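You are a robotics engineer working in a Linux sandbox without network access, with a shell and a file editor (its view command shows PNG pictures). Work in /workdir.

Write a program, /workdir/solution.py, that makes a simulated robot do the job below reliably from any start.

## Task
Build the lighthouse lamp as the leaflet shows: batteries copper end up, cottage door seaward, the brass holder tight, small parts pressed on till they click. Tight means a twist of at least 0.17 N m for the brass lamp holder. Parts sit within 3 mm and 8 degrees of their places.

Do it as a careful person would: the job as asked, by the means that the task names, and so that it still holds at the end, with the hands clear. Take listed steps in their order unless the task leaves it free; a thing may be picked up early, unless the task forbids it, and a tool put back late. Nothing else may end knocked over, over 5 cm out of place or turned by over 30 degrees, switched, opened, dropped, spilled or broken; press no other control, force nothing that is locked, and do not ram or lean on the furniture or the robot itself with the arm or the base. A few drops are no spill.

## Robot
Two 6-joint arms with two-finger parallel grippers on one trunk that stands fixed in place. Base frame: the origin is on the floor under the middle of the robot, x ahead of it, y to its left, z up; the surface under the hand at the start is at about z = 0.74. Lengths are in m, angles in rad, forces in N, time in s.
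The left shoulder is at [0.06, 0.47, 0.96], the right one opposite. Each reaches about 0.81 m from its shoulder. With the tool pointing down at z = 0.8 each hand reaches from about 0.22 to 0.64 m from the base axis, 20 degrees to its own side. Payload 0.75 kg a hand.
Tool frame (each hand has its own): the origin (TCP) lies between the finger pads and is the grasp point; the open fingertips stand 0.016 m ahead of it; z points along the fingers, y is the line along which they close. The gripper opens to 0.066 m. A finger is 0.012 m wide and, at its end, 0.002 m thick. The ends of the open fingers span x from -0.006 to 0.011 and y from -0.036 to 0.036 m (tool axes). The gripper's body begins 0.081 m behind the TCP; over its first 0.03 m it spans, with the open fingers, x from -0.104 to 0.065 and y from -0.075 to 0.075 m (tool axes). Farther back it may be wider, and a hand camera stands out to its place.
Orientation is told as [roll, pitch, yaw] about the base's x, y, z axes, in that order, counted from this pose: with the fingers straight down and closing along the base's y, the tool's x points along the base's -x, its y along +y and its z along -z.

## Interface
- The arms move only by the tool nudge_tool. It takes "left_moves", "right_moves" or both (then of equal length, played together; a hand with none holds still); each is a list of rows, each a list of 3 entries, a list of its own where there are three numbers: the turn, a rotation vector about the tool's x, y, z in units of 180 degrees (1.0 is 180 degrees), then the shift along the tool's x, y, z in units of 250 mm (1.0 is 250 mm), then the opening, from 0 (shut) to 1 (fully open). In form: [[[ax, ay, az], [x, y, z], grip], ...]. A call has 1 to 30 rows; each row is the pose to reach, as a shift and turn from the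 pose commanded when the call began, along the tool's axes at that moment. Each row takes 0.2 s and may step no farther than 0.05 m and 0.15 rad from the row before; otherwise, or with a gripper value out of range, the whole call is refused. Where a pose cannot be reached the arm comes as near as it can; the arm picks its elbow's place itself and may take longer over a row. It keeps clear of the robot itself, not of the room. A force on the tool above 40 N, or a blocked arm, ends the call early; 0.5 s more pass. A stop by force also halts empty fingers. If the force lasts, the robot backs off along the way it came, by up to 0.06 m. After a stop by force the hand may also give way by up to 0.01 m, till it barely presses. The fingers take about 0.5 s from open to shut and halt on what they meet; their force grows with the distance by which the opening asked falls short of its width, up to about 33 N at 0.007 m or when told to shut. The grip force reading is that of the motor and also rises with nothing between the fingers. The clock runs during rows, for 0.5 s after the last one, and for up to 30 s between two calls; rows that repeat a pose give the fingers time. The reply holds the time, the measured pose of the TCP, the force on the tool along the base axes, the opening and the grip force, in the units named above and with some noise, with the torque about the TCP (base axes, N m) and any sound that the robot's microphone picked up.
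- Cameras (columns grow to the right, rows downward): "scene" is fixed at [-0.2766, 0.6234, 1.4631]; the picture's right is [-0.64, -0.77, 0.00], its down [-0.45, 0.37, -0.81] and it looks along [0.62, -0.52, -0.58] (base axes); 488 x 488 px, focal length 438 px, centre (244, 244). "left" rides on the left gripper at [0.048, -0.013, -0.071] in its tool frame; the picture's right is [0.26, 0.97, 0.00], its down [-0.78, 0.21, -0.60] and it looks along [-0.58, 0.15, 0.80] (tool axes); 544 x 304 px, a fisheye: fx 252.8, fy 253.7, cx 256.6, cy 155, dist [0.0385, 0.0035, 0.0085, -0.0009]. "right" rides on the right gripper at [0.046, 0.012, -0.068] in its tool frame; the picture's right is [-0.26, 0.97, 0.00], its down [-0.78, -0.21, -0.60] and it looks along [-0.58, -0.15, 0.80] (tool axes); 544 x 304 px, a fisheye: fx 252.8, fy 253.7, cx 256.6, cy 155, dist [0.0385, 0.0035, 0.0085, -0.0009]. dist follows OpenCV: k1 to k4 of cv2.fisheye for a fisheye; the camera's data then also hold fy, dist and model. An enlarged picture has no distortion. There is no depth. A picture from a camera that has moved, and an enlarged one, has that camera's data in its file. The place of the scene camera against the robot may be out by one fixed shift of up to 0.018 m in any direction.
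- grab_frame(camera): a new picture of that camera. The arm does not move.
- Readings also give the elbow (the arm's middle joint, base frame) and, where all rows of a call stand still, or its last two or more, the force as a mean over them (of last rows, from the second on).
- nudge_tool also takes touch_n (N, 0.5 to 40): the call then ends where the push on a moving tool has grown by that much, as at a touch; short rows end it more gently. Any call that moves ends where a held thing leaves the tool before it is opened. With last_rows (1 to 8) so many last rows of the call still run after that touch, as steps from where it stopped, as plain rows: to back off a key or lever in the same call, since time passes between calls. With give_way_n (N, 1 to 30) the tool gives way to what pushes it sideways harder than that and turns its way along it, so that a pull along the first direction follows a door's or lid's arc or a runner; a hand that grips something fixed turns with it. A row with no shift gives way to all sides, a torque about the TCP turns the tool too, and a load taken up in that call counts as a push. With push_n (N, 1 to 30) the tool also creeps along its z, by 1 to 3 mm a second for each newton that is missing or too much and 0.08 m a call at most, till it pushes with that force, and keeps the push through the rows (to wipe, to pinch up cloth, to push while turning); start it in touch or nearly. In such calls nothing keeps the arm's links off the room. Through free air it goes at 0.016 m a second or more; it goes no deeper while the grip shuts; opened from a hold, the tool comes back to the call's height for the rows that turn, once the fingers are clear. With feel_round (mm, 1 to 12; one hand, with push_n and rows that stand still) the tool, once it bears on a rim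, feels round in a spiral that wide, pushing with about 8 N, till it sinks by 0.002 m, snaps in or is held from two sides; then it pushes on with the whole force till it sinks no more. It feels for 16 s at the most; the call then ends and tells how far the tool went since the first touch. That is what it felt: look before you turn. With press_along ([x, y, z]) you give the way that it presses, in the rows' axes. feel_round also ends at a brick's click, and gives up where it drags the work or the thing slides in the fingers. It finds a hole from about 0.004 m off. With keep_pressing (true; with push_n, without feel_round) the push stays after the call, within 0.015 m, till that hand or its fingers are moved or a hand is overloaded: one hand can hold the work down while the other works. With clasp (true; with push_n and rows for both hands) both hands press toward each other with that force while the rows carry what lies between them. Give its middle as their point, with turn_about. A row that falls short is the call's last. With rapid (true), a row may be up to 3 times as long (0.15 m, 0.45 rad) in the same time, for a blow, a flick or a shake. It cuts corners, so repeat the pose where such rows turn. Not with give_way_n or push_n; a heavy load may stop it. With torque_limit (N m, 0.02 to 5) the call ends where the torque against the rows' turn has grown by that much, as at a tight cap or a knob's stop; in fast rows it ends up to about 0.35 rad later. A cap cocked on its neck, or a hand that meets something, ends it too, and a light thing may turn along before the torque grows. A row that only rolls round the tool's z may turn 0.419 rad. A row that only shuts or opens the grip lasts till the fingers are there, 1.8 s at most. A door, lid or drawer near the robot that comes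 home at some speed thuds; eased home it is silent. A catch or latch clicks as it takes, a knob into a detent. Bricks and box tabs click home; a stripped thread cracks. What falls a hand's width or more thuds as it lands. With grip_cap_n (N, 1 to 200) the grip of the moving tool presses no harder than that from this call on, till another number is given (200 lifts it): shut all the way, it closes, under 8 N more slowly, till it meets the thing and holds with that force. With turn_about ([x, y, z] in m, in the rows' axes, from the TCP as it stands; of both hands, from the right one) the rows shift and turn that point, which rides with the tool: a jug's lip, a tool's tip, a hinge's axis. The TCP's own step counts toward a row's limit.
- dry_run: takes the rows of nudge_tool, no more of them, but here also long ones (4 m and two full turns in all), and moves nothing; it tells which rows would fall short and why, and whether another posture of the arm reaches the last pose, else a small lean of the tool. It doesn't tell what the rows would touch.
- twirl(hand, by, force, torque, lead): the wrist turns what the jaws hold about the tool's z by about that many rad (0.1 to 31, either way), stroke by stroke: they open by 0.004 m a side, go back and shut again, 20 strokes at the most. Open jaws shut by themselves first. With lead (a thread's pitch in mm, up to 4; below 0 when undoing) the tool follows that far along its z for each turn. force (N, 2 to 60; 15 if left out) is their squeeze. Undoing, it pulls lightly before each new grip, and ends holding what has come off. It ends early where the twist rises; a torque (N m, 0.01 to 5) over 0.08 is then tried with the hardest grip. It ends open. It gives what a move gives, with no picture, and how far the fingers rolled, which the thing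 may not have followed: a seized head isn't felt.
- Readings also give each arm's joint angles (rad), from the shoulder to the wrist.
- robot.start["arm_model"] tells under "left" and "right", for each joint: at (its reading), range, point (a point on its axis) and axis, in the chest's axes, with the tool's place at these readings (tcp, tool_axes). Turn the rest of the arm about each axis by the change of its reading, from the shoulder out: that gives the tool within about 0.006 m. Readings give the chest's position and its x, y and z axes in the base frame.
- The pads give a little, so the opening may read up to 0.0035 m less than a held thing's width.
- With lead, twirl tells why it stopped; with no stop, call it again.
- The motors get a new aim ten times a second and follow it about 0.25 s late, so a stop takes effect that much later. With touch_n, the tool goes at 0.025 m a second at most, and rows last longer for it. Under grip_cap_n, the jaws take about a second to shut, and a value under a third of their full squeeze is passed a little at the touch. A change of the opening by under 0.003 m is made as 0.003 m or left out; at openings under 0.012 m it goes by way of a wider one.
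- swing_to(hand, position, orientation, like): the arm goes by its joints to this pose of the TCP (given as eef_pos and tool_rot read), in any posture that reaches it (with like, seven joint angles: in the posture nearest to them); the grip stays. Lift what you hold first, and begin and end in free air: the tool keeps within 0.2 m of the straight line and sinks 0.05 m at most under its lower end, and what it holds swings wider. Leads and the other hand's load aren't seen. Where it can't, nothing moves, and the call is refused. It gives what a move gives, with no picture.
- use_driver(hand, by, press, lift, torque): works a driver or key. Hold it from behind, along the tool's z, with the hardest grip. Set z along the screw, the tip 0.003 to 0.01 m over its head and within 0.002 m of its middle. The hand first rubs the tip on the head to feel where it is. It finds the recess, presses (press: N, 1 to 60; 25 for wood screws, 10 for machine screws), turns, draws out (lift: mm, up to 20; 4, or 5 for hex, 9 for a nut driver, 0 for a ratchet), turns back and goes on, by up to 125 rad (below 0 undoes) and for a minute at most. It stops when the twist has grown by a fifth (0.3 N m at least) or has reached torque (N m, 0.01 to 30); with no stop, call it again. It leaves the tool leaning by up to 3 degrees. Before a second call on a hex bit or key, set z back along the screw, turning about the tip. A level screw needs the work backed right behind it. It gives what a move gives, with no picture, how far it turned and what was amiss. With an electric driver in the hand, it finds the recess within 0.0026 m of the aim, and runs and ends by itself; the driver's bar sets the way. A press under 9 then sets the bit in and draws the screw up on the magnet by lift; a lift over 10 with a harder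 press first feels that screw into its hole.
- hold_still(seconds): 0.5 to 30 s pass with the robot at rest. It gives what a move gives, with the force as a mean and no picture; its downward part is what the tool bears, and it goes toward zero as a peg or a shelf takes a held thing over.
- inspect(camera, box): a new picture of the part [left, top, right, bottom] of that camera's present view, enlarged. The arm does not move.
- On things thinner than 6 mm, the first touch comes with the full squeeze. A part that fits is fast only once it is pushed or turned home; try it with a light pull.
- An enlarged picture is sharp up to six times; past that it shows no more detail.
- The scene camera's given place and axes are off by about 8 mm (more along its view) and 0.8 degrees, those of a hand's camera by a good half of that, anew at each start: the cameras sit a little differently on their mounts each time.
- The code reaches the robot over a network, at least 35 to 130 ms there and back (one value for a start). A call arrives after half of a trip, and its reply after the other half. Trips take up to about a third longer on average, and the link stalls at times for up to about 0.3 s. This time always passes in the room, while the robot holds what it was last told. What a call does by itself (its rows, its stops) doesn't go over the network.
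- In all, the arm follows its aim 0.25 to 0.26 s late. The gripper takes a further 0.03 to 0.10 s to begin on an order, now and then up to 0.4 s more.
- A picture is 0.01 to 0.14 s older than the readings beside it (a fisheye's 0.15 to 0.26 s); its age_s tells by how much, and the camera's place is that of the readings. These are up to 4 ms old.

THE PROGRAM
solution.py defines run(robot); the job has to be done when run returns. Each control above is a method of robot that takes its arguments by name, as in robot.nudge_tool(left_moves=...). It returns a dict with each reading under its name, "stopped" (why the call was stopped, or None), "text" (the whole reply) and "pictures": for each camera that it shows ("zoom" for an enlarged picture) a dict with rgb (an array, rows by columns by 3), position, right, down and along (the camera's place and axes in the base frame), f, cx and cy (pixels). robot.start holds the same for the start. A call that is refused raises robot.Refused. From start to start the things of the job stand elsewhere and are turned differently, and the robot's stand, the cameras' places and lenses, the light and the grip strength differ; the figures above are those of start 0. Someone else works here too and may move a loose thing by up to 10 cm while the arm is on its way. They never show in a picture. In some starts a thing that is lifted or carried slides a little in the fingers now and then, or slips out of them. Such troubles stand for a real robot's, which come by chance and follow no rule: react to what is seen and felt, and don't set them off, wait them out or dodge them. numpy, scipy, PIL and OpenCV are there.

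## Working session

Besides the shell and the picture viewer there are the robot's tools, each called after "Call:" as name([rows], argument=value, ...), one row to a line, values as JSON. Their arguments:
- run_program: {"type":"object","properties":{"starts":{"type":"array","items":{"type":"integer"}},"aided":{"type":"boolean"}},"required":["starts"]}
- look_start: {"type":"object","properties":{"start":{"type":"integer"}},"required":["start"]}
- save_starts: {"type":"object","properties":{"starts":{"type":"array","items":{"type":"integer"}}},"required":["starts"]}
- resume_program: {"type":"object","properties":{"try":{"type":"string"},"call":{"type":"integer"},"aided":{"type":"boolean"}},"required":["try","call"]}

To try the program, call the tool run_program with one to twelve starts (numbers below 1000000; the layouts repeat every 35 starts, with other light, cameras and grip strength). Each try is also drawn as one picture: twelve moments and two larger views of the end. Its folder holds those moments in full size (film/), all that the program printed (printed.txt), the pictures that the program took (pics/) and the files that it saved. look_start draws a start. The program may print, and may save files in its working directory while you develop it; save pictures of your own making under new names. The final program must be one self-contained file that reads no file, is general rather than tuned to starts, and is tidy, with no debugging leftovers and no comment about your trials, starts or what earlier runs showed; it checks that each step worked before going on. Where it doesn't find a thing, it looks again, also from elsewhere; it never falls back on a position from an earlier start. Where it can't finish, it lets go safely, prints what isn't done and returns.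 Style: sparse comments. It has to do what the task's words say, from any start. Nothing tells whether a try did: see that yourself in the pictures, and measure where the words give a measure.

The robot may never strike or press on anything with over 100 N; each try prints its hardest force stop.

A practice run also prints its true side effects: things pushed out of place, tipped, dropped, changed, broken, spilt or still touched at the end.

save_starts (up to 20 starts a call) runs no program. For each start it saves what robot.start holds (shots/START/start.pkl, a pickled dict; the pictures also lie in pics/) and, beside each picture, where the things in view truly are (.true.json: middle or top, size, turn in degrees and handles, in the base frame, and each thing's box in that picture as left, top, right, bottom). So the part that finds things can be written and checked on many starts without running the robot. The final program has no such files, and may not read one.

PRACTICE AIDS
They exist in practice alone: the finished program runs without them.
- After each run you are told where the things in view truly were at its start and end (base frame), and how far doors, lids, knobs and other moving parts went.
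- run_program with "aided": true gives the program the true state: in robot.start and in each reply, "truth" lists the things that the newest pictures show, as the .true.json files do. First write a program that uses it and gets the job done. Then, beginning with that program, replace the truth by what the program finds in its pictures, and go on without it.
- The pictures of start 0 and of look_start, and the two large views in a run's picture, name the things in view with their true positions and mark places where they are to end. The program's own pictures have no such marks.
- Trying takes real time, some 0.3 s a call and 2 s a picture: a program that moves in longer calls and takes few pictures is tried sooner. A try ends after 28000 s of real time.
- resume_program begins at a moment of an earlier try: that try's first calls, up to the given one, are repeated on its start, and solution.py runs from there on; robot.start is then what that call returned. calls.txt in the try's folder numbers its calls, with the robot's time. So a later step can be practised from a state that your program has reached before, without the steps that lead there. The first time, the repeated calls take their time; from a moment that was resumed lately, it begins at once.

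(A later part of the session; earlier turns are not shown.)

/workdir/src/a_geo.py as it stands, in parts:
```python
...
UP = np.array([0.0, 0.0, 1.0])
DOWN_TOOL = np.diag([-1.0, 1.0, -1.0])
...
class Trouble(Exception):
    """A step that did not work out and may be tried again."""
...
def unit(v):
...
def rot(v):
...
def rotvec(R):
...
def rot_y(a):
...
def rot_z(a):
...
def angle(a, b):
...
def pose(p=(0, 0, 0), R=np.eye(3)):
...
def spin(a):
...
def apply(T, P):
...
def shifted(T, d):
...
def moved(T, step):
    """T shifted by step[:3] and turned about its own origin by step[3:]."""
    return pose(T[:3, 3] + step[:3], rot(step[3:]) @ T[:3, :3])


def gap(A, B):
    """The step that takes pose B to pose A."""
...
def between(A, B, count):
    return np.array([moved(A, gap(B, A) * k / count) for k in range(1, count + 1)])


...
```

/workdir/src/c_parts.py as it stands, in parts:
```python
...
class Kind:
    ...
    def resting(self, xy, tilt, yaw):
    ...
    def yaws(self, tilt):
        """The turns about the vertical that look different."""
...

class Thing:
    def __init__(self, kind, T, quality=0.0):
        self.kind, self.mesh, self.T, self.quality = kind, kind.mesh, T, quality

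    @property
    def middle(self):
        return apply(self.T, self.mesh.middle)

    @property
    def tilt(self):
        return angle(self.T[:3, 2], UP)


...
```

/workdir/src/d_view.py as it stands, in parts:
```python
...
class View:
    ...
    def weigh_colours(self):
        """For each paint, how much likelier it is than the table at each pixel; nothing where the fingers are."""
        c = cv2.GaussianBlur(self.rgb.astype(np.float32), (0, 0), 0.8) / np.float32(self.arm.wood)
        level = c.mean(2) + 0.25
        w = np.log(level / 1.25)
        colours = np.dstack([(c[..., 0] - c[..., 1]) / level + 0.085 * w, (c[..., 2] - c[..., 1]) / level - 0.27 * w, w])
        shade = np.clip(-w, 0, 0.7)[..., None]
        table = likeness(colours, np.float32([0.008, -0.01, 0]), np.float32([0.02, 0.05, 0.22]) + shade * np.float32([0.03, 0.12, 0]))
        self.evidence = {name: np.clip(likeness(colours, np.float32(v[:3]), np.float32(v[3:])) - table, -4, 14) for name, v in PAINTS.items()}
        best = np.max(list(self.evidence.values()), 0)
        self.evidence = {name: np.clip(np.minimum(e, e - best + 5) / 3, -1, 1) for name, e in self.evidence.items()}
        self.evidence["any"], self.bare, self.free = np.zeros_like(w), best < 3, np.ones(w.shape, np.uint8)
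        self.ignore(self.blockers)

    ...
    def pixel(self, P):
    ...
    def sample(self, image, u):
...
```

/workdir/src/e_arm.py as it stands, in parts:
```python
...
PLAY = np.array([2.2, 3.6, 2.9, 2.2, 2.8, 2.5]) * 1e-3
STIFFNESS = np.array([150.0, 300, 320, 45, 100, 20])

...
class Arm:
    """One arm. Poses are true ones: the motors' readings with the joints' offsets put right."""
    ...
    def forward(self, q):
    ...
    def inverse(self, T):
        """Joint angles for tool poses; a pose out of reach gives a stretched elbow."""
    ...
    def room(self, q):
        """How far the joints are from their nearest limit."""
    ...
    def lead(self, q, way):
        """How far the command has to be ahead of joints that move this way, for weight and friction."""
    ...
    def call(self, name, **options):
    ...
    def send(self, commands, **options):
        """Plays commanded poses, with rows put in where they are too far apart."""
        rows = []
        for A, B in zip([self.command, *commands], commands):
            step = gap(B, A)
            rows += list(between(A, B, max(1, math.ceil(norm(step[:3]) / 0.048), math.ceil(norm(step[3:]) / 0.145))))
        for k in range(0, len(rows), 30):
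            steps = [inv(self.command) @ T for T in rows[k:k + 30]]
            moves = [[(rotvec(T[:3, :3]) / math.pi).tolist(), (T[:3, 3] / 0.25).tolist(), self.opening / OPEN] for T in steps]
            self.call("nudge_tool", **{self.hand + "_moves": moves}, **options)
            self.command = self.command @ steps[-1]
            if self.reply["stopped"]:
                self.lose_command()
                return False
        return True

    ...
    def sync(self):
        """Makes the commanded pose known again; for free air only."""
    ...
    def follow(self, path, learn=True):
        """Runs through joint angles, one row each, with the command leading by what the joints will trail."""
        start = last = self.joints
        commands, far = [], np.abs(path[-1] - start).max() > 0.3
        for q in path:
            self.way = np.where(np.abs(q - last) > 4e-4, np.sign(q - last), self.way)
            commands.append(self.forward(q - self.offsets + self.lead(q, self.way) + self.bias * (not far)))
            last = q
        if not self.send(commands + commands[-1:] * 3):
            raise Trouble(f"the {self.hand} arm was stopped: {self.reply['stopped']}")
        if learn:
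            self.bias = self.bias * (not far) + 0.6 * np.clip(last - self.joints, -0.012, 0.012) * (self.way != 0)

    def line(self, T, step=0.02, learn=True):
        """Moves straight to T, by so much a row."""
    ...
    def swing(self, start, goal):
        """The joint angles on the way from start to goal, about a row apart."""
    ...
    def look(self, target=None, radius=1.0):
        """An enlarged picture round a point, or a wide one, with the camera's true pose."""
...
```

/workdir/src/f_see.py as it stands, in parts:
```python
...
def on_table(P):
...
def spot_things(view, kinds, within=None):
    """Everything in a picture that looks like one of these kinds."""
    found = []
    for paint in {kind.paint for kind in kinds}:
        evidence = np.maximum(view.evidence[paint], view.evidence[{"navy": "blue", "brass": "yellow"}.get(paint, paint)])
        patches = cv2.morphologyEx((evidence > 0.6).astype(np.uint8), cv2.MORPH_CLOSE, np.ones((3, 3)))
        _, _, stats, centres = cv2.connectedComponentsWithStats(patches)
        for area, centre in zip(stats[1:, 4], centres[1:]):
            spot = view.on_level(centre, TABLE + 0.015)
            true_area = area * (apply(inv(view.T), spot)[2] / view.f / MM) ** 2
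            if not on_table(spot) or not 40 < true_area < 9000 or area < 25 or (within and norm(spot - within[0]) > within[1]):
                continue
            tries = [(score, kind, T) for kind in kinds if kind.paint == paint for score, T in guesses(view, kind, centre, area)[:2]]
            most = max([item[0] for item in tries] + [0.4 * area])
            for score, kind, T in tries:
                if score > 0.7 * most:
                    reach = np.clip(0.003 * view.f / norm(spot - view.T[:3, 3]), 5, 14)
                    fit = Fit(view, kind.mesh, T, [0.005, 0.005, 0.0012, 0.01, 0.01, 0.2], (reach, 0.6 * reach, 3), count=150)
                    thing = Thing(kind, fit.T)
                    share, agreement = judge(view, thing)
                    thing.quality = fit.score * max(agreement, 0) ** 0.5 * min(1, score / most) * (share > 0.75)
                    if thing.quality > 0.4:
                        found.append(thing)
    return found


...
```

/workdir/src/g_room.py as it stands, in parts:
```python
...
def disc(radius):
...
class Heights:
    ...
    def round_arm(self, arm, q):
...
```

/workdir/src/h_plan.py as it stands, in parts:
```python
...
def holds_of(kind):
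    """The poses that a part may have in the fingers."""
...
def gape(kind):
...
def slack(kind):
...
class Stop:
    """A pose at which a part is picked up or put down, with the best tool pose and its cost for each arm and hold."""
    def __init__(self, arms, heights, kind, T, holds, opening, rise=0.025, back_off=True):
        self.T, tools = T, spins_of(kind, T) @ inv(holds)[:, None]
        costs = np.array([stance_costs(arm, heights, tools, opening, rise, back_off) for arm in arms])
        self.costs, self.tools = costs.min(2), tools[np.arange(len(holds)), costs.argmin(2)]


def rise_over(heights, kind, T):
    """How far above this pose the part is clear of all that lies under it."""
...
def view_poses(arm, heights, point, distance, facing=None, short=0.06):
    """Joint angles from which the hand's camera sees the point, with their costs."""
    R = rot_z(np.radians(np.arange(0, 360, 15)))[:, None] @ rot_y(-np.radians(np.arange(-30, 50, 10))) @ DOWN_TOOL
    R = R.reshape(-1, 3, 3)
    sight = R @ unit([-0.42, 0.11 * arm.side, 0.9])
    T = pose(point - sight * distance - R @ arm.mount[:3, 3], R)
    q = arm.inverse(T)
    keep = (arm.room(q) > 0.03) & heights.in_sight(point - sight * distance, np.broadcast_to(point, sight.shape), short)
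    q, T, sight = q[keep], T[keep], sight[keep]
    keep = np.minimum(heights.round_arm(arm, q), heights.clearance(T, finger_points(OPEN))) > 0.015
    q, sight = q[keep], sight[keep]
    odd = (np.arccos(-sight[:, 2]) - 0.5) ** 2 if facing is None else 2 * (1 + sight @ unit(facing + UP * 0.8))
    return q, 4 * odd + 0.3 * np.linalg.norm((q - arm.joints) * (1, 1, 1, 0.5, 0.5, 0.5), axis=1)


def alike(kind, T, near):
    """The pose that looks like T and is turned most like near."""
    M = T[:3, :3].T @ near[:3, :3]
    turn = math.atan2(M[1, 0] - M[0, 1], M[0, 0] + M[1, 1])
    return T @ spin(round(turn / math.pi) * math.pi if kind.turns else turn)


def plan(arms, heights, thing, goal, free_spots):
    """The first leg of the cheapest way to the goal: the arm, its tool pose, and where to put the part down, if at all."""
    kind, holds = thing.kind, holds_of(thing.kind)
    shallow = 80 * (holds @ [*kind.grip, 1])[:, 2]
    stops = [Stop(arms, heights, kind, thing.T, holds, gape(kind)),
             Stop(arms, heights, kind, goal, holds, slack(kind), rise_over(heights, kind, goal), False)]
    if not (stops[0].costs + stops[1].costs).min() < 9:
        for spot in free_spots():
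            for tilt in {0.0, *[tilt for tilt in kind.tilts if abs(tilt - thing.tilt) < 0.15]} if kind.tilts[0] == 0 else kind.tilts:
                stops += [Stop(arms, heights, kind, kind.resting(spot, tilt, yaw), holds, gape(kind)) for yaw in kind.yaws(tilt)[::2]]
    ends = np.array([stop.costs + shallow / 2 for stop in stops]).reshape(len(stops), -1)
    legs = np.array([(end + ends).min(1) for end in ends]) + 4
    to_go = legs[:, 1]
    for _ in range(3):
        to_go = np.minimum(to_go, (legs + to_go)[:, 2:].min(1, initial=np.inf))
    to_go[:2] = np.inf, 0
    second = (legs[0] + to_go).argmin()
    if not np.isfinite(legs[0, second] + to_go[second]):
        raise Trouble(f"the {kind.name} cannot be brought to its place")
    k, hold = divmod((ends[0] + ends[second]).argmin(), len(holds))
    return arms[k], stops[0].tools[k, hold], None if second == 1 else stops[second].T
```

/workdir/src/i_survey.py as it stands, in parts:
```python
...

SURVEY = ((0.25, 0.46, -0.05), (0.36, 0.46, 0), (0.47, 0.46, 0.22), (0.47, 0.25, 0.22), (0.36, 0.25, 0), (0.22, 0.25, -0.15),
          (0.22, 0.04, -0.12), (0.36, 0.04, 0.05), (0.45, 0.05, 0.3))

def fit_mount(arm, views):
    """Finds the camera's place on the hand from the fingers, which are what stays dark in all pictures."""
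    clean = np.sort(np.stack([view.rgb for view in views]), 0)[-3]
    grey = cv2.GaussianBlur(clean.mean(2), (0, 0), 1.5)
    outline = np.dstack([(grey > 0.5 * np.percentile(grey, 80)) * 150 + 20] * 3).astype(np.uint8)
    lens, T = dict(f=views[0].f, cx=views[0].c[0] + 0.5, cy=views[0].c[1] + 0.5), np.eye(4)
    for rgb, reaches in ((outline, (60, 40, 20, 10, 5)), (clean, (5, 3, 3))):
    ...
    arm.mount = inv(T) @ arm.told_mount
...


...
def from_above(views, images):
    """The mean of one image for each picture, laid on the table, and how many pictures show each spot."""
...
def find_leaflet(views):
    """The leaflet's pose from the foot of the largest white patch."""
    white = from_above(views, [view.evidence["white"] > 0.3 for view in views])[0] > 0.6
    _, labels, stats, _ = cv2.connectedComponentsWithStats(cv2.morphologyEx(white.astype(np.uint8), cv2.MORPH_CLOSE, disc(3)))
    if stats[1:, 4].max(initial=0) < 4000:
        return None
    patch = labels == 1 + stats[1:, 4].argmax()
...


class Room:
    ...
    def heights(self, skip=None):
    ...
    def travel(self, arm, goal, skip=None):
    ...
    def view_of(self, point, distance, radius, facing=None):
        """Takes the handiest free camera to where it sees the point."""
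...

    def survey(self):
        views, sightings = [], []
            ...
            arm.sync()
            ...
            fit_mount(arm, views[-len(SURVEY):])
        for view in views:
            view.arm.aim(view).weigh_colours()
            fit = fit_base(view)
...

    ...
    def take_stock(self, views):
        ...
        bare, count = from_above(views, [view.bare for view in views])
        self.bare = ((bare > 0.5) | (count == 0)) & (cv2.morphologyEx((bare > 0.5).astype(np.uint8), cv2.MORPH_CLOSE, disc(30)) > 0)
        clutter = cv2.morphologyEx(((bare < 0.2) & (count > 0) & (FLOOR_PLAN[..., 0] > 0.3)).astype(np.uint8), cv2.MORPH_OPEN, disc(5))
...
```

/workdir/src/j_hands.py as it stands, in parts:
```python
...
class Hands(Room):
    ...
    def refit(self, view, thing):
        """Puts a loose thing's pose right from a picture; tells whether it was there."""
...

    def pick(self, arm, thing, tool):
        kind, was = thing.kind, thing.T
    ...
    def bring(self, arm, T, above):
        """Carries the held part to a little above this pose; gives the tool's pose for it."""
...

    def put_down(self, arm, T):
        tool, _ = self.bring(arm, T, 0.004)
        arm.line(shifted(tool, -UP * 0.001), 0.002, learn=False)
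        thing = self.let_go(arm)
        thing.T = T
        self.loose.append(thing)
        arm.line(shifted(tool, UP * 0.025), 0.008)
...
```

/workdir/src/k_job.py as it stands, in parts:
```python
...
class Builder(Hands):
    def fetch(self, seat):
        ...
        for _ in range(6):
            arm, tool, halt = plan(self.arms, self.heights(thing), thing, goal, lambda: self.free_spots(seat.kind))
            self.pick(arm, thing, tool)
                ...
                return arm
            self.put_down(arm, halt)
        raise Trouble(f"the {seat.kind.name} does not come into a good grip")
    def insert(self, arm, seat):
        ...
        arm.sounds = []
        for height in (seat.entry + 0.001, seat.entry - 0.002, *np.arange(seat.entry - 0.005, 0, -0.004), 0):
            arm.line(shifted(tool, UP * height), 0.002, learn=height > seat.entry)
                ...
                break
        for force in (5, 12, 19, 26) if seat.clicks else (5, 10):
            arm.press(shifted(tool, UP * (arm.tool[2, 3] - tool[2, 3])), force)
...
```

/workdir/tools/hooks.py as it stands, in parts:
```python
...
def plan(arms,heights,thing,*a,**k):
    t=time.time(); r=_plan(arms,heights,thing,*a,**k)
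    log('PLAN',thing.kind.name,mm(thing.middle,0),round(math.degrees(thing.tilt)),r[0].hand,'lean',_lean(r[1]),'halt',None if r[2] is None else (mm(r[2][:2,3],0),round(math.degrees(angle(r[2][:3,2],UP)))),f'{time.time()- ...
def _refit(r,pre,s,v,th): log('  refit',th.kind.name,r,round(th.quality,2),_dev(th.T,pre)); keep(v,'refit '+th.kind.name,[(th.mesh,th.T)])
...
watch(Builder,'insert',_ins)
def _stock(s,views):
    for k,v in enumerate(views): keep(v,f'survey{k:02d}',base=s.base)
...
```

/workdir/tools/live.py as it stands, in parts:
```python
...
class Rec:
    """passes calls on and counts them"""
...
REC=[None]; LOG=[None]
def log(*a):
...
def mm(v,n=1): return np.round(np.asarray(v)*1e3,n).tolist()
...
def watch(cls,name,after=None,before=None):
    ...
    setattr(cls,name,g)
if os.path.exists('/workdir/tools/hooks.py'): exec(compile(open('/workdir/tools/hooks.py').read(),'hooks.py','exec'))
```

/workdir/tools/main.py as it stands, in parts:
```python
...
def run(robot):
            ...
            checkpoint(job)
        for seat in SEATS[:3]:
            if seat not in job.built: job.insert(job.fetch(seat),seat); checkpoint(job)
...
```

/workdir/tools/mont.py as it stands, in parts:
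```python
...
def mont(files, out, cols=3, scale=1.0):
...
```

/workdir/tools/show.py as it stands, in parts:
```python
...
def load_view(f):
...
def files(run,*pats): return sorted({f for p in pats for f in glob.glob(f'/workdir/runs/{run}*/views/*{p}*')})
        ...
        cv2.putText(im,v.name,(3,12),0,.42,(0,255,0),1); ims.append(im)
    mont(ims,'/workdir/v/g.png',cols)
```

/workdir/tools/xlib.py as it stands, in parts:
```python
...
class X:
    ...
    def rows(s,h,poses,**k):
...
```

```bash
cd /workdir; python3 - <<'E'
s=open('src/e_arm.py').read()
s=s.replace("            self.command = self.command @ steps[-1]\n","            self.command = rows[k:k + 30][-1]\n")
open('src/e_arm.py','w').write(s)
s=open('src/a_geo.py').read()
s=s.replace("    return np.array([moved(A, gap(B, A) * k / count) for k in range(1, count + 1)])","    return np.array([moved(B, gap(A, B) * k / count) for k in reversed(range(count))])")
s=s.replace('''    return pose(T[:3, 3] + step[:3], rot(step[3:]) @ T[:3, :3])''','''    return pose(T[:3, 3] + step[:3], rot(step[3:]) @ rot(rotvec(T[:3, :3])))''')
open('src/a_geo.py','w').write(s)
E
cat > solution.py <<'E'
import sys; sys.path.insert(0,'/workdir/tools')
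from live import *
def run(robot):
    REC[0]=rb=Rec(robot); a=Arm(rb,'left'); a.sync(); out={}
    T=pose((.45,.2,.95),rot_z(-.5)@rot_y(-.3)@DOWN_TOOL)
    for mode in ('swing','rows','rows1','long'):
        a.follow(a.swing(a.joints,a.inverse(shifted(T,UP*.03)))); a.synced=False; a.sync(); E=[]
        q0=a.inverse(T); v=np.array([1,1,1,1,1,1.])*.003
        for k in range(-3,16):
            q=q0+v*k*(8 if mode=='long' else 1)*(1,.2,.2,1,1,1)**np.array(mode=='long'); C=a.forward(q+a.lead(q,np.ones(6)))
            if mode=='swing':
                a.call('swing_to',hand='left',position=C[:3,3].tolist(),orientation=Rotation.from_matrix(C[:3,:3]@DOWN_TOOL).as_euler('xyz').tolist(),like=list(a.reply['left_joint angles'])); a.call('hold_still',seconds=.5); a.command=C
            else: a.send([C]*(1 if mode=='rows1' else 4))
            if k>=0: E.append(np.r_[a.joints-q,gap(a.tool,a.forward(q))])
        E=np.array(E)*1e3; out[mode]=E
        log(mode,'sd',E.std(0).round(1).tolist(),'step sd',np.diff(E,axis=0).std(0).round(1).tolist())
        for j in (6,7,8,11): log('   ',E[:,j].round(1).tolist())
    pickle.dump(out,open('log.pkl','wb'))
E
```

```text
(no output)
```

Call:
run_program(starts=[5])

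```text
start 5: the program ran to its end; ended at 116 s after 104 calls; force stops 0; side effects: none; picture: runs/017_start5/film.png
truly, at the start (base frame, m): tower ring middle [0.578, 0.216, 0.754], turned -131.0 degrees; tower ring middle [0.378, 0.156, 0.754], turned -157.0 degrees; tower ring middle [0.583, 0.453, 0.754], turned 66.0 degrees; tower ring middle [0.587, 0.07, 0.754], turned 157.0 degrees; tower ring middle [0.41, 0.391, 0.754], turned -137.0 degrees; night light battery middle [0.609, -0.176, 0.765], turned 6.0 degrees; night light battery middle [0.624, -0.037, 0.765], turned -112.0 degrees; night light battery middle [0.491, -0.137, 0.765], turned 5.0 degrees; lighthouse gallery middle [0.419, 0.28, 0.749], turned -107.0 degrees; lantern glass middle [0.577, 0.358, 0.767], turned 84.0 degrees; lantern dome middle [0.279, 0.259, 0.759], turned -160.0 degrees; toy cottage middle [0.312, -0.139, 0.769], turned 87.0 degrees; cottage roof middle [0.534, -0.438, 0.758], turned 163.0 degrees; brass lamp holder middle [0.356, -0.051, 0.751], turned 97.0 degrees; night light bulb middle [0.578, -0.062, 0.748], turned 15.0 degrees; brass finial middle [0.25, 0.052, 0.747], turned 131.0 degrees
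truly, at the end (base frame, m): tower ring middle [0.578, 0.216, 0.754], turned -131.0 degrees; tower ring middle [0.378, 0.156, 0.754], turned -157.0 degrees; tower ring middle [0.583, 0.453, 0.754], turned 66.0 degrees; tower ring middle [0.587, 0.07, 0.754], turned 157.0 degrees; tower ring middle [0.41, 0.391, 0.754], turned -137.0 degrees; night light battery middle [0.609, -0.176, 0.765], turned 6.0 degrees; night light battery middle [0.624, -0.037, 0.765], turned -112.0 degrees; night light battery middle [0.491, -0.137, 0.765], turned 5.0 degrees; lighthouse gallery middle [0.419, 0.28, 0.749], turned -107.0 degrees; lantern glass middle [0.577, 0.358, 0.767], turned 84.0 degrees; lantern dome middle [0.279, 0.259, 0.759], turned -160.0 degrees; toy cottage middle [0.312, -0.139, 0.769], turned 87.0 degrees; cottage roof middle [0.534, -0.438, 0.758], turned 163.0 degrees; brass lamp holder middle [0.356, -0.051, 0.751], turned 97.0 degrees; night light bulb middle [0.578, -0.062, 0.748], turned 15.0 degrees; brass finial middle [0.25, 0.052, 0.747], turned 131.0 degrees
```

```bash
cd /workdir; cat runs/017*/log.txt | cut -d' ' -f2- | tr -d ',' | cut -c1-400
```

```text
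swing sd [1.5 1.3 2.1 2.1 2.1 2.3 0.6 0.5 0.6 2.2 2.2 1.3] step sd [2.5 1.9 2.3 3.5 3.1 3.9 0.8 0.9 0.8 3.6 2.9 1.7]
    [-0.8 -0.1 -0.6 -0.1 0.2 0.2 -1.0 -1.5 -0.2 -0.2 0.1 -0.7 -0.3 -1.9 -1.8 -0.5]
    [0.7 0.5 0.2 0.6 1.3 0.5 -0.1 0.4 2.2 0.4 1.0 0.6 0.6 1.3 0.3 1.3]
    [-0.2 0.5 -0.3 -0.7 -0.1 0.5 0.1 -0.2 -0.2 -0.4 0.3 -0.4 0.2 -2.2 -1.1 -0.3]
    [-3.1 -3.8 -5.9 -6.3 -3.5 -4.5 -4.9 -7.4 -3.0 -3.8 -4.7 -3.2 -4.2 -5.0 -5.4 -6.1]
rows sd [1.2 2.7 3.6 2.4 3.4 2.3 0.5 0.5 0.7 2.6 2.3 1.4] step sd [2.1 2.2 3.3 3.8 3.7 3.3 0.5 0.7 1.0 3.0 3.5 1.8]
    [-0.1 -0.8 -0.4 -1.4 -1.5 -1.4 -1.7 -0.7 -0.9 -1.3 -0.9 -1.1 -1.1 -1.8 -1.6 -1.3]
    [0.3 0.8 0.9 1.3 0.6 1.1 0.6 1.4 0.6 0.8 -0.1 0.4 1.1 2.2 0.7 0.5]
    [-1.2 -1.4 0.4 -1.6 -0.4 -0.6 -1.3 -0.5 0.4 -0.8 0.2 -0.1 -0.2 -0.4 -0.5 0.7]
    [-4.5 -5.3 -5.6 -3.9 -3.2 -4.7 -4.2 -3.9 -5.5 -6.0 -6.5 -0.8 -1.8 -3.6 -4.4 -4.6]
rows1 sd [1.5 1.7 2.1 2.8 2.6 2.8 0.5 0.5 0.7 2.2 2.4 1.8] step sd [2.4 2.1 2.5 4.6 3.2 4.1 0.5 0.7 0.8 3.4 3.9 2.6]
    [-0.6 -0.6 -0.1 0.6 0.0 0.1 -0.8 -1.0 -0.5 -0.6 -0.6 -0.1 -0.2 0.0 -1.2 -0.7]
    [0.3 1.7 1.2 0.8 1.3 0.7 -0.1 0.2 1.1 0.7 0.4 0.9 0.7 1.4 0.8 -0.1]
    [0.7 -0.5 -0.2 0.9 0.3 1.7 1.5 1.7 1.1 0.4 0.5 1.7 1.0 1.1 0.4 1.3]
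    [-3.4 -3.4 -2.6 -1.3 -3.2 -4.2 -4.9 -7.4 0.8 -1.1 -4.3 -3.0 -3.4 -4.1 -3.4 -5.3]
long sd [1.9 2.6 2.6 2.0 3.5 4.2 0.9 0.8 0.8 2.7 3.5 2.4] step sd [2.1 2.8 2.5 3.4 5.0 6.0 0.9 0.8 1.2 4.3 4.7 3.9]
    [0.4 0.5 0.7 -1.4 -1.3 -2.0 -0.5 -1.8 -0.9 -0.8 -0.6 0.1 0.2 -0.1 0.3 0.6]
    [-0.2 -0.6 0.4 1.0 0.3 -0.1 -0.8 0.3 -0.3 1.1 -0.2 -0.7 -1.7 -1.4 -1.2 -1.4]
    [-0.3 0.3 0.2 -2.1 0.5 1.1 1.0 -0.7 -0.3 0.5 1.3 -0.2 -0.6 0.2 -0.0 -0.1]
    [-3.6 2.3 -3.2 1.2 -1.7 1.9 -5.0 -1.3 2.1 -3.7 -1.5 1.6 -0.2 1.8 2.2 2.0]
```

```bash
cd /workdir; python3 - <<'E'
s=open('src/e_arm.py').read()
s=s.replace('''            self.way = np.where(np.abs(q - last) > 4e-4, np.sign(q - last), self.way)
            commands.append(self.forward(q - self.offsets + self.lead(q, self.way) + self.bias * (not far)))
            last = q
''','''            self.way = np.where(np.abs(q - last) > DEAD_BAND, np.sign(q - last), self.way)
            commands.append(self.forward(q - self.offsets + self.lead(q, self.way) + self.bias * (not far)))
            last = np.where((q - last) * self.way > 0, q, last)
''')
s=s.replace("self.bias = self.bias * (not far) + 0.6 * np.clip(last - self.joints, -0.012, 0.012) * (self.way != 0)","self.bias = self.bias * (not far) + (0.6 if far else 0.35) * np.clip(path[-1] - self.joints, -0.012, 0.012)")
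s=s.replace("        start = last = self.joints\n        commands, far = [], np.abs(path[-1] - start).max() > 0.3\n","        last = self.joints\n        commands, far = [], np.abs(path[-1] - last).max() > 0.3\n")
s=s.replace("STIFFNESS =","DEAD_BAND = np.array([1.2, 2.0, 3.0, 2.5, 2.5, 2.5]) * 1e-3\nSTIFFNESS =")
open('src/e_arm.py','w').write(s)
E
cd exp; cat > s1.py <<'E'
import sys; sys.path.insert(0,'/workdir/tools')
from show import *
V=[load_view(f) for f in files('016','survey')]
for v in V: v.weigh_colours()
print(V[0].wood,V[-1].wood)
w,c=from_above(V,[v.evidence['white']>.3 for v in V]); b,c=from_above(V,[v.bare for v in V])
top=lambda m:cv2.resize((m.T[::-1,::-1]*255).astype(np.uint8),None,fx=.6,fy=.6)[...,None].repeat(3,2)
ims=[top(w),top(b),top(c/8)]
for k in (3,12,14): ims+=[V[k].rgb[:330,:,::-1]]
for k in (3,12,14): ims+=[(np.dstack([V[k].evidence[n] for n in('slate','white','cream')]).clip(0,1)*255).astype(np.uint8)[:330]]
mont(ims,'/workdir/v/g.png',3)
E
python3 s1.py
```

```text
[170. 137.  91.] [160. 129.  84.]
```

View /workdir/v/g.png

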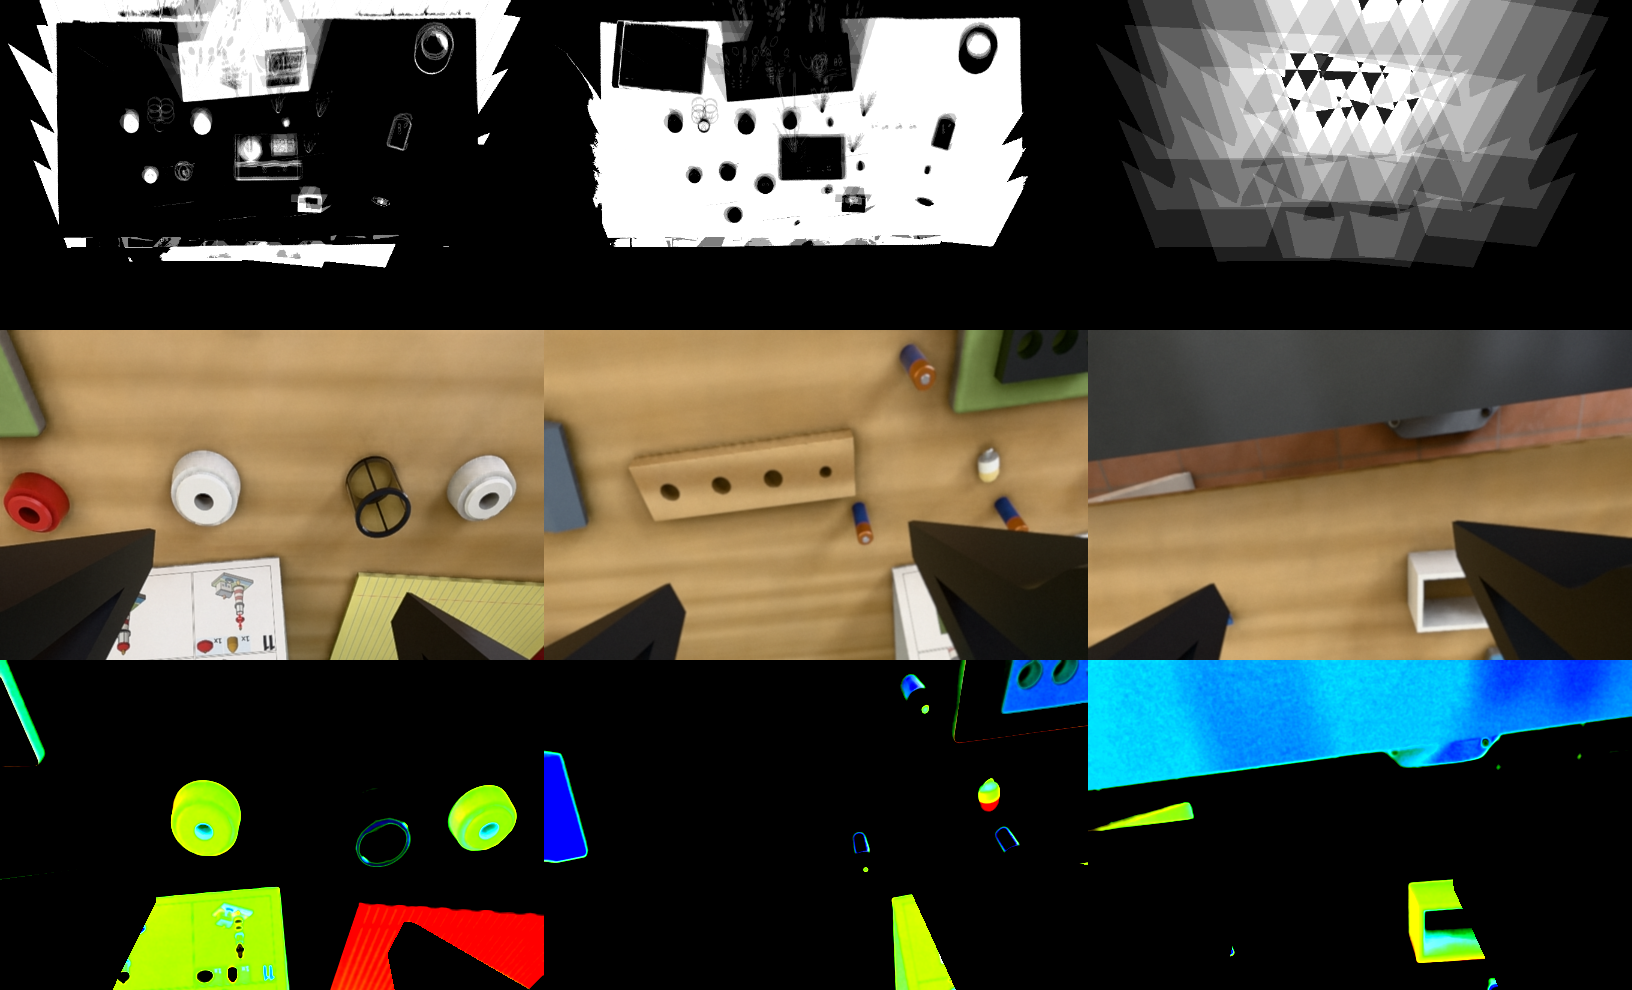

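```bash
cd /workdir; python3 - <<'E'
def sub(f,*pairs):
    s=open('src/'+f).read()
    for a,b in zip(pairs[::2],pairs[1::2]):
        assert s.count(a)==1,(f,a,s.count(a)); s=s.replace(a,b)
    open('src/'+f,'w').write(s)
import inspect; open('tools/sub.py','w').write('''def sub(f,*pairs):
    f='/workdir/src/'+f if '/' not in f else f; s=open(f).read()
    for a,b in zip(pairs[::2],pairs[1::2]):
        if isinstance(a,tuple):
            i=s.index(a[0]); j=s.index(a[1],i+1) if a[1] else len(s); s=s[:i]+b+s[j:]
        else:
            assert s.count(a)==1,(f,a,s.count(a)); s=s.replace(a,b)
    open(f,'w').write(s)
''')
E
cd tools; python3 - <<'E'
from sub import sub
sub('d_view.py','self.evidence["any"], self.bare, self.free = np.zeros_like(w), best < 3, np.ones(w.shape, np.uint8)',
 'self.evidence["any"], self.free = np.zeros_like(w), np.ones(w.shape, np.uint8)\n        self.bare = (np.abs(colours) < np.float32([0.075, 0.17, 0.45])).all(2)')
sub('f_see.py','* min(1, score / most) * (share > 0.75)','* min(1, score / most) * np.interp(share, (0.45, 0.6, 0.9), (0, 0.8, 1))')
sub('c_parts.py','''class Thing:
    def __init__(self, kind, T, quality=0.0):
        self.kind, self.mesh, self.T, self.quality = kind, kind.mesh, T, quality
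''','''# What tells the two ends of a part apart: the mark's middle and normal, a plain spot beside it, and the half turn that hides it.
MARKS = {"cottage": ((0, -0.025, 0.016), (0, -1, 0), (0.016, -0.025, 0.012), spin(math.pi)),
         "chimney": ((0, 0, 0), (0, 0, -1), (0, 0.0058, 0), pose([0, 0, 0.0184], rot_y(math.pi)))}


class Thing:
    def __init__(self, kind, T, quality=0.0):
        self.kind, self.mesh, self.T, self.quality = kind, kind.mesh, T, quality
        self.ends_known = kind.name not in MARKS
''')
sub('h_plan.py','''    odd = (np.arccos(-sight[:, 2]) - 0.5) ** 2 if facing is None else 2 * (1 + sight @ unit(facing + UP * 0.8))
''','''    odd = (np.arccos(-sight[:, 2]) - 0.5) ** 2
    if facing is not None:
        odd = 4 * np.min([1 + sight @ unit(side * facing + UP * 0.8) for side in (1, -1)], 0)
''',
'''        self.costs, self.tools = costs.min(2), tools[np.arange(len(holds)), costs.argmin(2)]
''','''        self.costs, self.tools = costs.min(2), tools[np.arange(len(holds)), costs.argmin(2)]
        self.settled = self
''',
('def alike(',None),'''def alike(kind, T, near):
    """The pose that looks like T and is turned most like near."""
    if kind.name == "chimney" and T[:3, 2] @ near[:3, 2] < 0:
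        T = T @ MARKS[kind.name][3]
    M = T[:3, :3].T @ near[:3, :3]
    turn = math.atan2(M[1, 0] - M[0, 1], M[0, 0] + M[1, 1])
    return T @ spin(round(turn / math.pi) * math.pi if kind.turns else turn)


def halts(arms, heights, thing, holds, spots):
    """Ways to put a part down in between. The buoy may be let go at a slant, from which it rocks upright."""
    kind, stops = thing.kind, []
    for spot in spots:
        for tilt in kind.tilts:
            if tilt == 0 or abs(tilt - thing.tilt) < 0.15 or (thing.tilt > 2.4 and tilt < 2.4):
                stops += [Stop(arms, heights, kind, kind.resting(spot, tilt, yaw), holds, gape(kind)) for yaw in kind.yaws(tilt)[::2]]
            if tilt == 0 and kind.name == "buoy" and thing.tilt > 1.7:
                upright = stops[-1]
                for yaw in kind.yaws(1)[::2]:
                    stops.append(Stop(arms, heights, kind, kind.resting(spot, 0.45, yaw), holds, gape(kind)))
                    stops[-1].settled = upright
    return stops


def plan(arms, heights, thing, goal, spots):
    """The first leg of the cheapest way to the goal: the arm, its tool pose, and where to put the part down, if at all."""
    kind, holds = thing.kind, holds_of(thing.kind)
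    shallow = 40 * (holds @ [*kind.grip, 1])[:, 2]
    stops = [Stop(arms, heights, kind, thing.T, holds, gape(kind)),
             Stop(arms, heights, kind, goal, holds, slack(kind), rise_over(heights, kind, goal), False)]
    if not (stops[0].costs + stops[1].costs).min() < 9:
        stops += halts(arms, heights, thing, holds, spots())
    into = np.array([(stop.costs + shallow).ravel() for stop in stops])
    out_of = np.array([(stop.settled.costs + shallow).ravel() for stop in stops])
    legs = np.array([(costs + into).min(1) for costs in out_of]) + 4
    to_go = legs[:, 1]
    for _ in range(3):
        to_go = np.minimum(to_go, (legs + to_go)[:, 2:].min(1, initial=np.inf))
    to_go[:2] = np.inf, 0
    second = (legs[0] + to_go).argmin()
    if not np.isfinite(legs[0, second] + to_go[second]):
        raise Trouble(f"the {kind.name} cannot be brought to its place")
    k, hold = divmod((out_of[0] + into[second]).argmin(), len(holds))
    return arms[k], stops[0].tools[k, hold], None if second == 1 else stops[second]


''')
sub('i_survey.py',('SURVEY =','def fit_mount'),'''SWEEP = ((0.24, 0), (0.32, 0), (0.40, 0), (0.44, 0.15), (0.46, 0.35), (0.47, 0.52))


''',
'''[view.evidence["white"] > 0.3 for view in views])[0] > 0.6
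''','''[view.evidence["white"] > 0.3 for view in views])[0] > 0.6
    white &= on_table(FLOOR_PLAN) & (FLOOR_PLAN[..., 0] > 0.45) & (np.abs(FLOOR_PLAN[..., 1]) < 0.55)
''',
('    def survey(self):','        for view in views:\n            view.arm.aim'),'''    def sweep(self, arm, shift=0.0):
        """Pictures of the arm's half of the table."""
        views = []
        for y, rows in ((0.46, SWEEP), (0.15, SWEEP[::-1])):
            for x, lean in rows:
                R = rot_y(-lean) @ rot_z(-0.26 * arm.side) @ DOWN_TOOL
                q = arm.inverse(pose([x + shift / 3, (y + shift) * arm.side, 1.04], R))
                if arm.room(q) > 0 and self.heights().round_arm(arm, q) > 0.015:
                    self.travel(arm, q)
                    views.append(arm.look())
        return views

    def survey(self):
        views, sightings = [], []
        for arm in self.arms:
            arm.sync()
        for arm in self.arms:
            views += self.sweep(arm)
            fit_mount(arm, [view for view in views if view.arm is arm])
''',
'''((bare > 0.5) | (count == 0)) & (cv2.morphologyEx((bare > 0.5).astype(np.uint8), cv2.MORPH_CLOSE, disc(30)) > 0)''','''((bare > 0.5) | (count == 0)) & (cv2.morphologyEx((bare > 0.5).astype(np.uint8), cv2.MORPH_CLOSE, disc(30)) > 0)''')
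sub('j_hands.py','''    def pick(self, arm''','''    def tell_ends(self, thing):
        """Looks for the cottage's door or the chimney's hole."""
        mark, normal, plain, half_turn = MARKS[thing.kind.name]
        view = self.view_of(thing.middle, 0.17, max(1.7 * thing.mesh.radius, 0.03), thing.T[:3, :3] @ normal)
        if not self.refit(view, thing):
            raise Trouble(f"the {thing.kind.name} is not where it was")
        eye = unit(view.T[:3, 3] - thing.middle)
        T = max(thing.T, thing.T @ half_turn, key=lambda T: eye @ T[:3, :3] @ normal)
        if eye @ T[:3, :3] @ normal < 0.3:
            raise Trouble(f"the {thing.kind.name}'s ends are out of sight")
        tones = view.sample(view.tones, view.pixel(apply(T, [mark, plain]))[None])[0, :, 0]
        thing.T, thing.ends_known = T if tones[0] < 0.8 * tones[1] else T @ half_turn, True
        return tones

    def pick(self, arm''',
'''    def put_down(self, arm, T):
        tool, _ = self.bring(arm, T, 0.004)''','''    def put_down(self, arm, T, settled):
        tool, _ = self.bring(arm, T, 0.004)''','        thing.T = T\n','        thing.T = settled\n')
sub('k_job.py','''            arm, tool, halt = plan''','''            if not thing.ends_known:
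                self.tell_ends(thing)
            arm, tool, halt = plan''','self.put_down(arm, halt)','self.put_down(arm, halt.T, halt.settled.T)',
('        for height in (seat','        for force in'),'''        for height in (seat.entry + 0.002, *np.arange(seat.entry - 0.003, 0.001, -0.005), 0):
            arm.line(shifted(tool, UP * height), 0.002, learn=height > seat.entry)
            if arm.tool[2, 3] - tool[2, 3] - height > 0.003:
                break
''')
sub('/workdir/tools/hooks.py','(mm(r[2][:2,3],0),round(math.degrees(angle(r[2][:3,2],UP))))','(mm(r[2].T[:2,3],0),round(math.degrees(angle(r[2].T[:3,2],UP))))',
"def _stock(","watch(Hands,'tell_ends',lambda r,pre,s,th:log('  ends',r))\ndef _stock(")
sub('/workdir/tools/main.py','SEATS[:3]','SEATS[:8]')
E
cp main.py ../solution.py
```

```text
(no output)
```

Call:
run_program(starts=[5])

```text
start 5: the program ran to its end; ended at 245 s after 133 calls; force stops 0; side effects: none; picture: runs/018_start5/film.png
truly, at the start (base frame, m): tower ring middle [0.578, 0.216, 0.754], turned -131.0 degrees; tower ring middle [0.378, 0.156, 0.754], turned -157.0 degrees; tower ring middle [0.583, 0.453, 0.754], turned 66.0 degrees; tower ring middle [0.587, 0.07, 0.754], turned 157.0 degrees; tower ring middle [0.41, 0.391, 0.754], turned -137.0 degrees; night light battery middle [0.609, -0.176, 0.765], turned 6.0 degrees; night light battery middle [0.624, -0.037, 0.765], turned -112.0 degrees; night light battery middle [0.491, -0.137, 0.765], turned 5.0 degrees; lighthouse gallery middle [0.419, 0.28, 0.749], turned -107.0 degrees; lantern glass middle [0.577, 0.358, 0.767], turned 84.0 degrees; lantern dome middle [0.279, 0.259, 0.759], turned -160.0 degrees; toy cottage middle [0.312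, -0.139, 0.769], turned 87.0 degrees; cottage roof middle [0.534, -0.438, 0.758], turned 163.0 degrees; brass lamp holder middle [0.356, -0.051, 0.751], turned 97.0 degrees; night light bulb middle [0.578, -0.062, 0.748], turned 15.0 degrees; brass finial middle [0.25, 0.052, 0.747], turned 131.0 degrees
truly, at the end (base frame, m): tower ring middle [0.578, 0.216, 0.754], turned -131.0 degrees; tower ring middle [0.378, 0.156, 0.754], turned -157.0 degrees; tower ring middle [0.587, 0.07, 0.754], turned 157.0 degrees; tower ring middle [0.41, 0.391, 0.754], turned -137.0 degrees; night light battery middle [0.609, -0.176, 0.765], turned 6.0 degrees; night light battery middle [0.484, -0.064, 0.785], turned 0.0 degrees; night light battery middle [0.484, -0.024, 0.787], turned -33.0 degrees; lighthouse gallery middle [0.419, 0.28, 0.749], turned -107.0 degrees; lantern glass middle [0.577, 0.358, 0.767], turned 84.0 degrees; lantern dome middle [0.279, 0.259, 0.759], turned -160.0 degrees; toy cottage middle [0.312, -0.139, 0.769], turned 87.0 degrees; cottage roof middle [0.534, -0.438, 0.758], turned 163.0 degrees; brass lamp holder middle [0.356, -0.051, 0.751], turned 97.0 degrees; night light bulb middle [0.578, -0.062, 0.748], turned 15.0 degrees; brass finial middle [0.25, 0.052, 0.747], turned 131.0 degrees; toy buoy middle [0.44, -0.16, 0.748], turned 1.0 degrees
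```

```bash
cd /workdir; cat runs/018*/log.txt | tr -d ',' | cut -c1-400 | awk '/PLAN battery/{b++} !(b>=1&&b<3&&/line|hold/)'
```

```text
81 base [464.6 6.4] 0.014106619888878033 [[5.9 0.0 -0.6 26.4 2.4 -2.7] [3.6 1.7 -3.6 18.5 -37.8 98.2]] 150.50038814544678
81 ring 47:0.88 ring 51:0.92 chimney:0.92 battery:0.85 buoy:0.91 ring 43:0.87 roof:0.88 ring 59:0.88 cottage:0.97 bulb:0.81 dome:0.94 finial:0.93 ring 55:0.93 gallery:0.84 battery:0.82 holder:0.85 battery:0.74 glass:0.66 boat:0.71 [('LEAFLET' [678.0 80.0] 0.09) ('rack' [569.0 -264.0] 1.57)]
82 CHECKPOINT  t 156.1
82 PLAN battery [498.0 -131.0 764.0] 1 right lean 15 halt None 0.2s
86   refit battery True 0.82 [-1.0 0.9 -0.2] [-0.2 0.6 -0.0]
101     press 5 z 61.3 err [-0.2 -1.0 0.1] [0.1 0.0 -0.0] [-0.0 -0.0 9.0] w 12.6
102     press 10 z 61.4 err [-0.2 -1.1 0.0] [0.1 0.0 -0.0] [2.0 2.0 13.0] w 12.6
103     press 1 z 61.4 err [-0.1 0.1 -0.1] [0.0 0.0 -0.0] [2.0 2.0 4.0] w 12.6
106   SEATED battery 0.88 [-1.0 -1.0 -0.5] [-1.5 1.8 0.0] []
107 CHECKPOINT  t 200.7
107 PLAN battery [630.0 -30.0 764.0] 0 right lean -45 halt None 0.1s
109   refit battery True 0.84 [-2.2 0.3 1.0] [0.3 0.2 0.0]
125     press 5 z 73.3 err [1.5 0.8 -0.7] [0.4 -0.3 0.0] [4.0 2.0 9.0] w 12.8
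126     press 10 z 72.6 err [1.3 -0.8 -0.7] [-0.1 -0.4 0.2] [1.0 0.0 14.0] w 12.6
127     press 1 z 71.9 err [-0.1 -0.2 -0.3] [0.0 -0.1 0.0] [1.0 1.0 4.0] w 12.6
130   SEATED battery 0.31 [0.1 -2.2 13.0] [-2.5 3.5 -0.0] []
131 CHECKPOINT  t 241.5
131 PLAN battery [619.0 -169.0 763.0] 1 right lean -15 halt None 0.1s
133   refit battery False 0.82 [0.0 0.0 0.0] [0.0 0.0 0.0]
133 Traceback (most recent call last):
  File "solution.py" line 15 in run
    if seat not in job.built: job.insert(job.fetch(seat)seat); checkpoint(job)
                                         ~~~~~~~~~^^^^^^
  File "/workdir/src/k_job.py" line 12 in fetch
    self.pick(arm thing tool)
    ~~~~~~~~~^^^^^^^^^^^^^^^^^^
  File "/workdir/src/j_hands.py" line 51 in pick
    raise Trouble(f"the {kind.name} is not where it was")
live.Trouble: the battery is not where it was
```

```bash
cd /workdir; cat runs/018*/log.txt | tr -d ',' | awk '$1>=110&&$1<=125' ; python3 tools/show.py 018 0106 0109 011 012 013
```

```text
115     line z 59.6 err [-1.7 0.2 -1.3] [0.1 0.1 0.3] [6.0 4.0 -3.0]
116   hold 0.78 266 w 12.8 [-0.4 0.0 0.8] [-1.2 -1.8 -1.4] at [2.3 0.0 6.8] lean -45
118   hold 0.81 267 w 12.8 [-0.2 -0.1 0.3] [0.2 -0.1 -0.1] at [2.0 -0.0 7.1] lean -47
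119     line z 85.4 err [-2.0 -2.2 -3.4] [-0.5 0.4 -0.1] [-1.0 -1.0 1.0]
120   hold 0.76 251 w 12.8 [-0.0 0.0 0.0] [-0.5 0.0 0.2] at [2.0 0.0 7.1] lean -46
121     line z 77.4 err [2.1 0.3 2.0] [0.2 -0.3 0.1] [-4.0 -2.0 1.0]
122     line z 76.4 err [0.9 -1.3 -0.3] [-0.1 -0.1 -0.3] [0.0 0.0 0.0]
123     line z 71.4 err [-0.0 0.1 1.9] [-0.2 -0.0 -0.2] [-3.0 -3.0 1.0]
124     line z 66.4 err [2.1 2.6 7.0] [0.4 -0.3 -0.1] [-5.0 -4.0 5.0]
125     press 5 z 73.3 err [1.5 0.8 -0.7] [0.4 -0.3 0.0] [4.0 2.0 9.0] w 12.8
```

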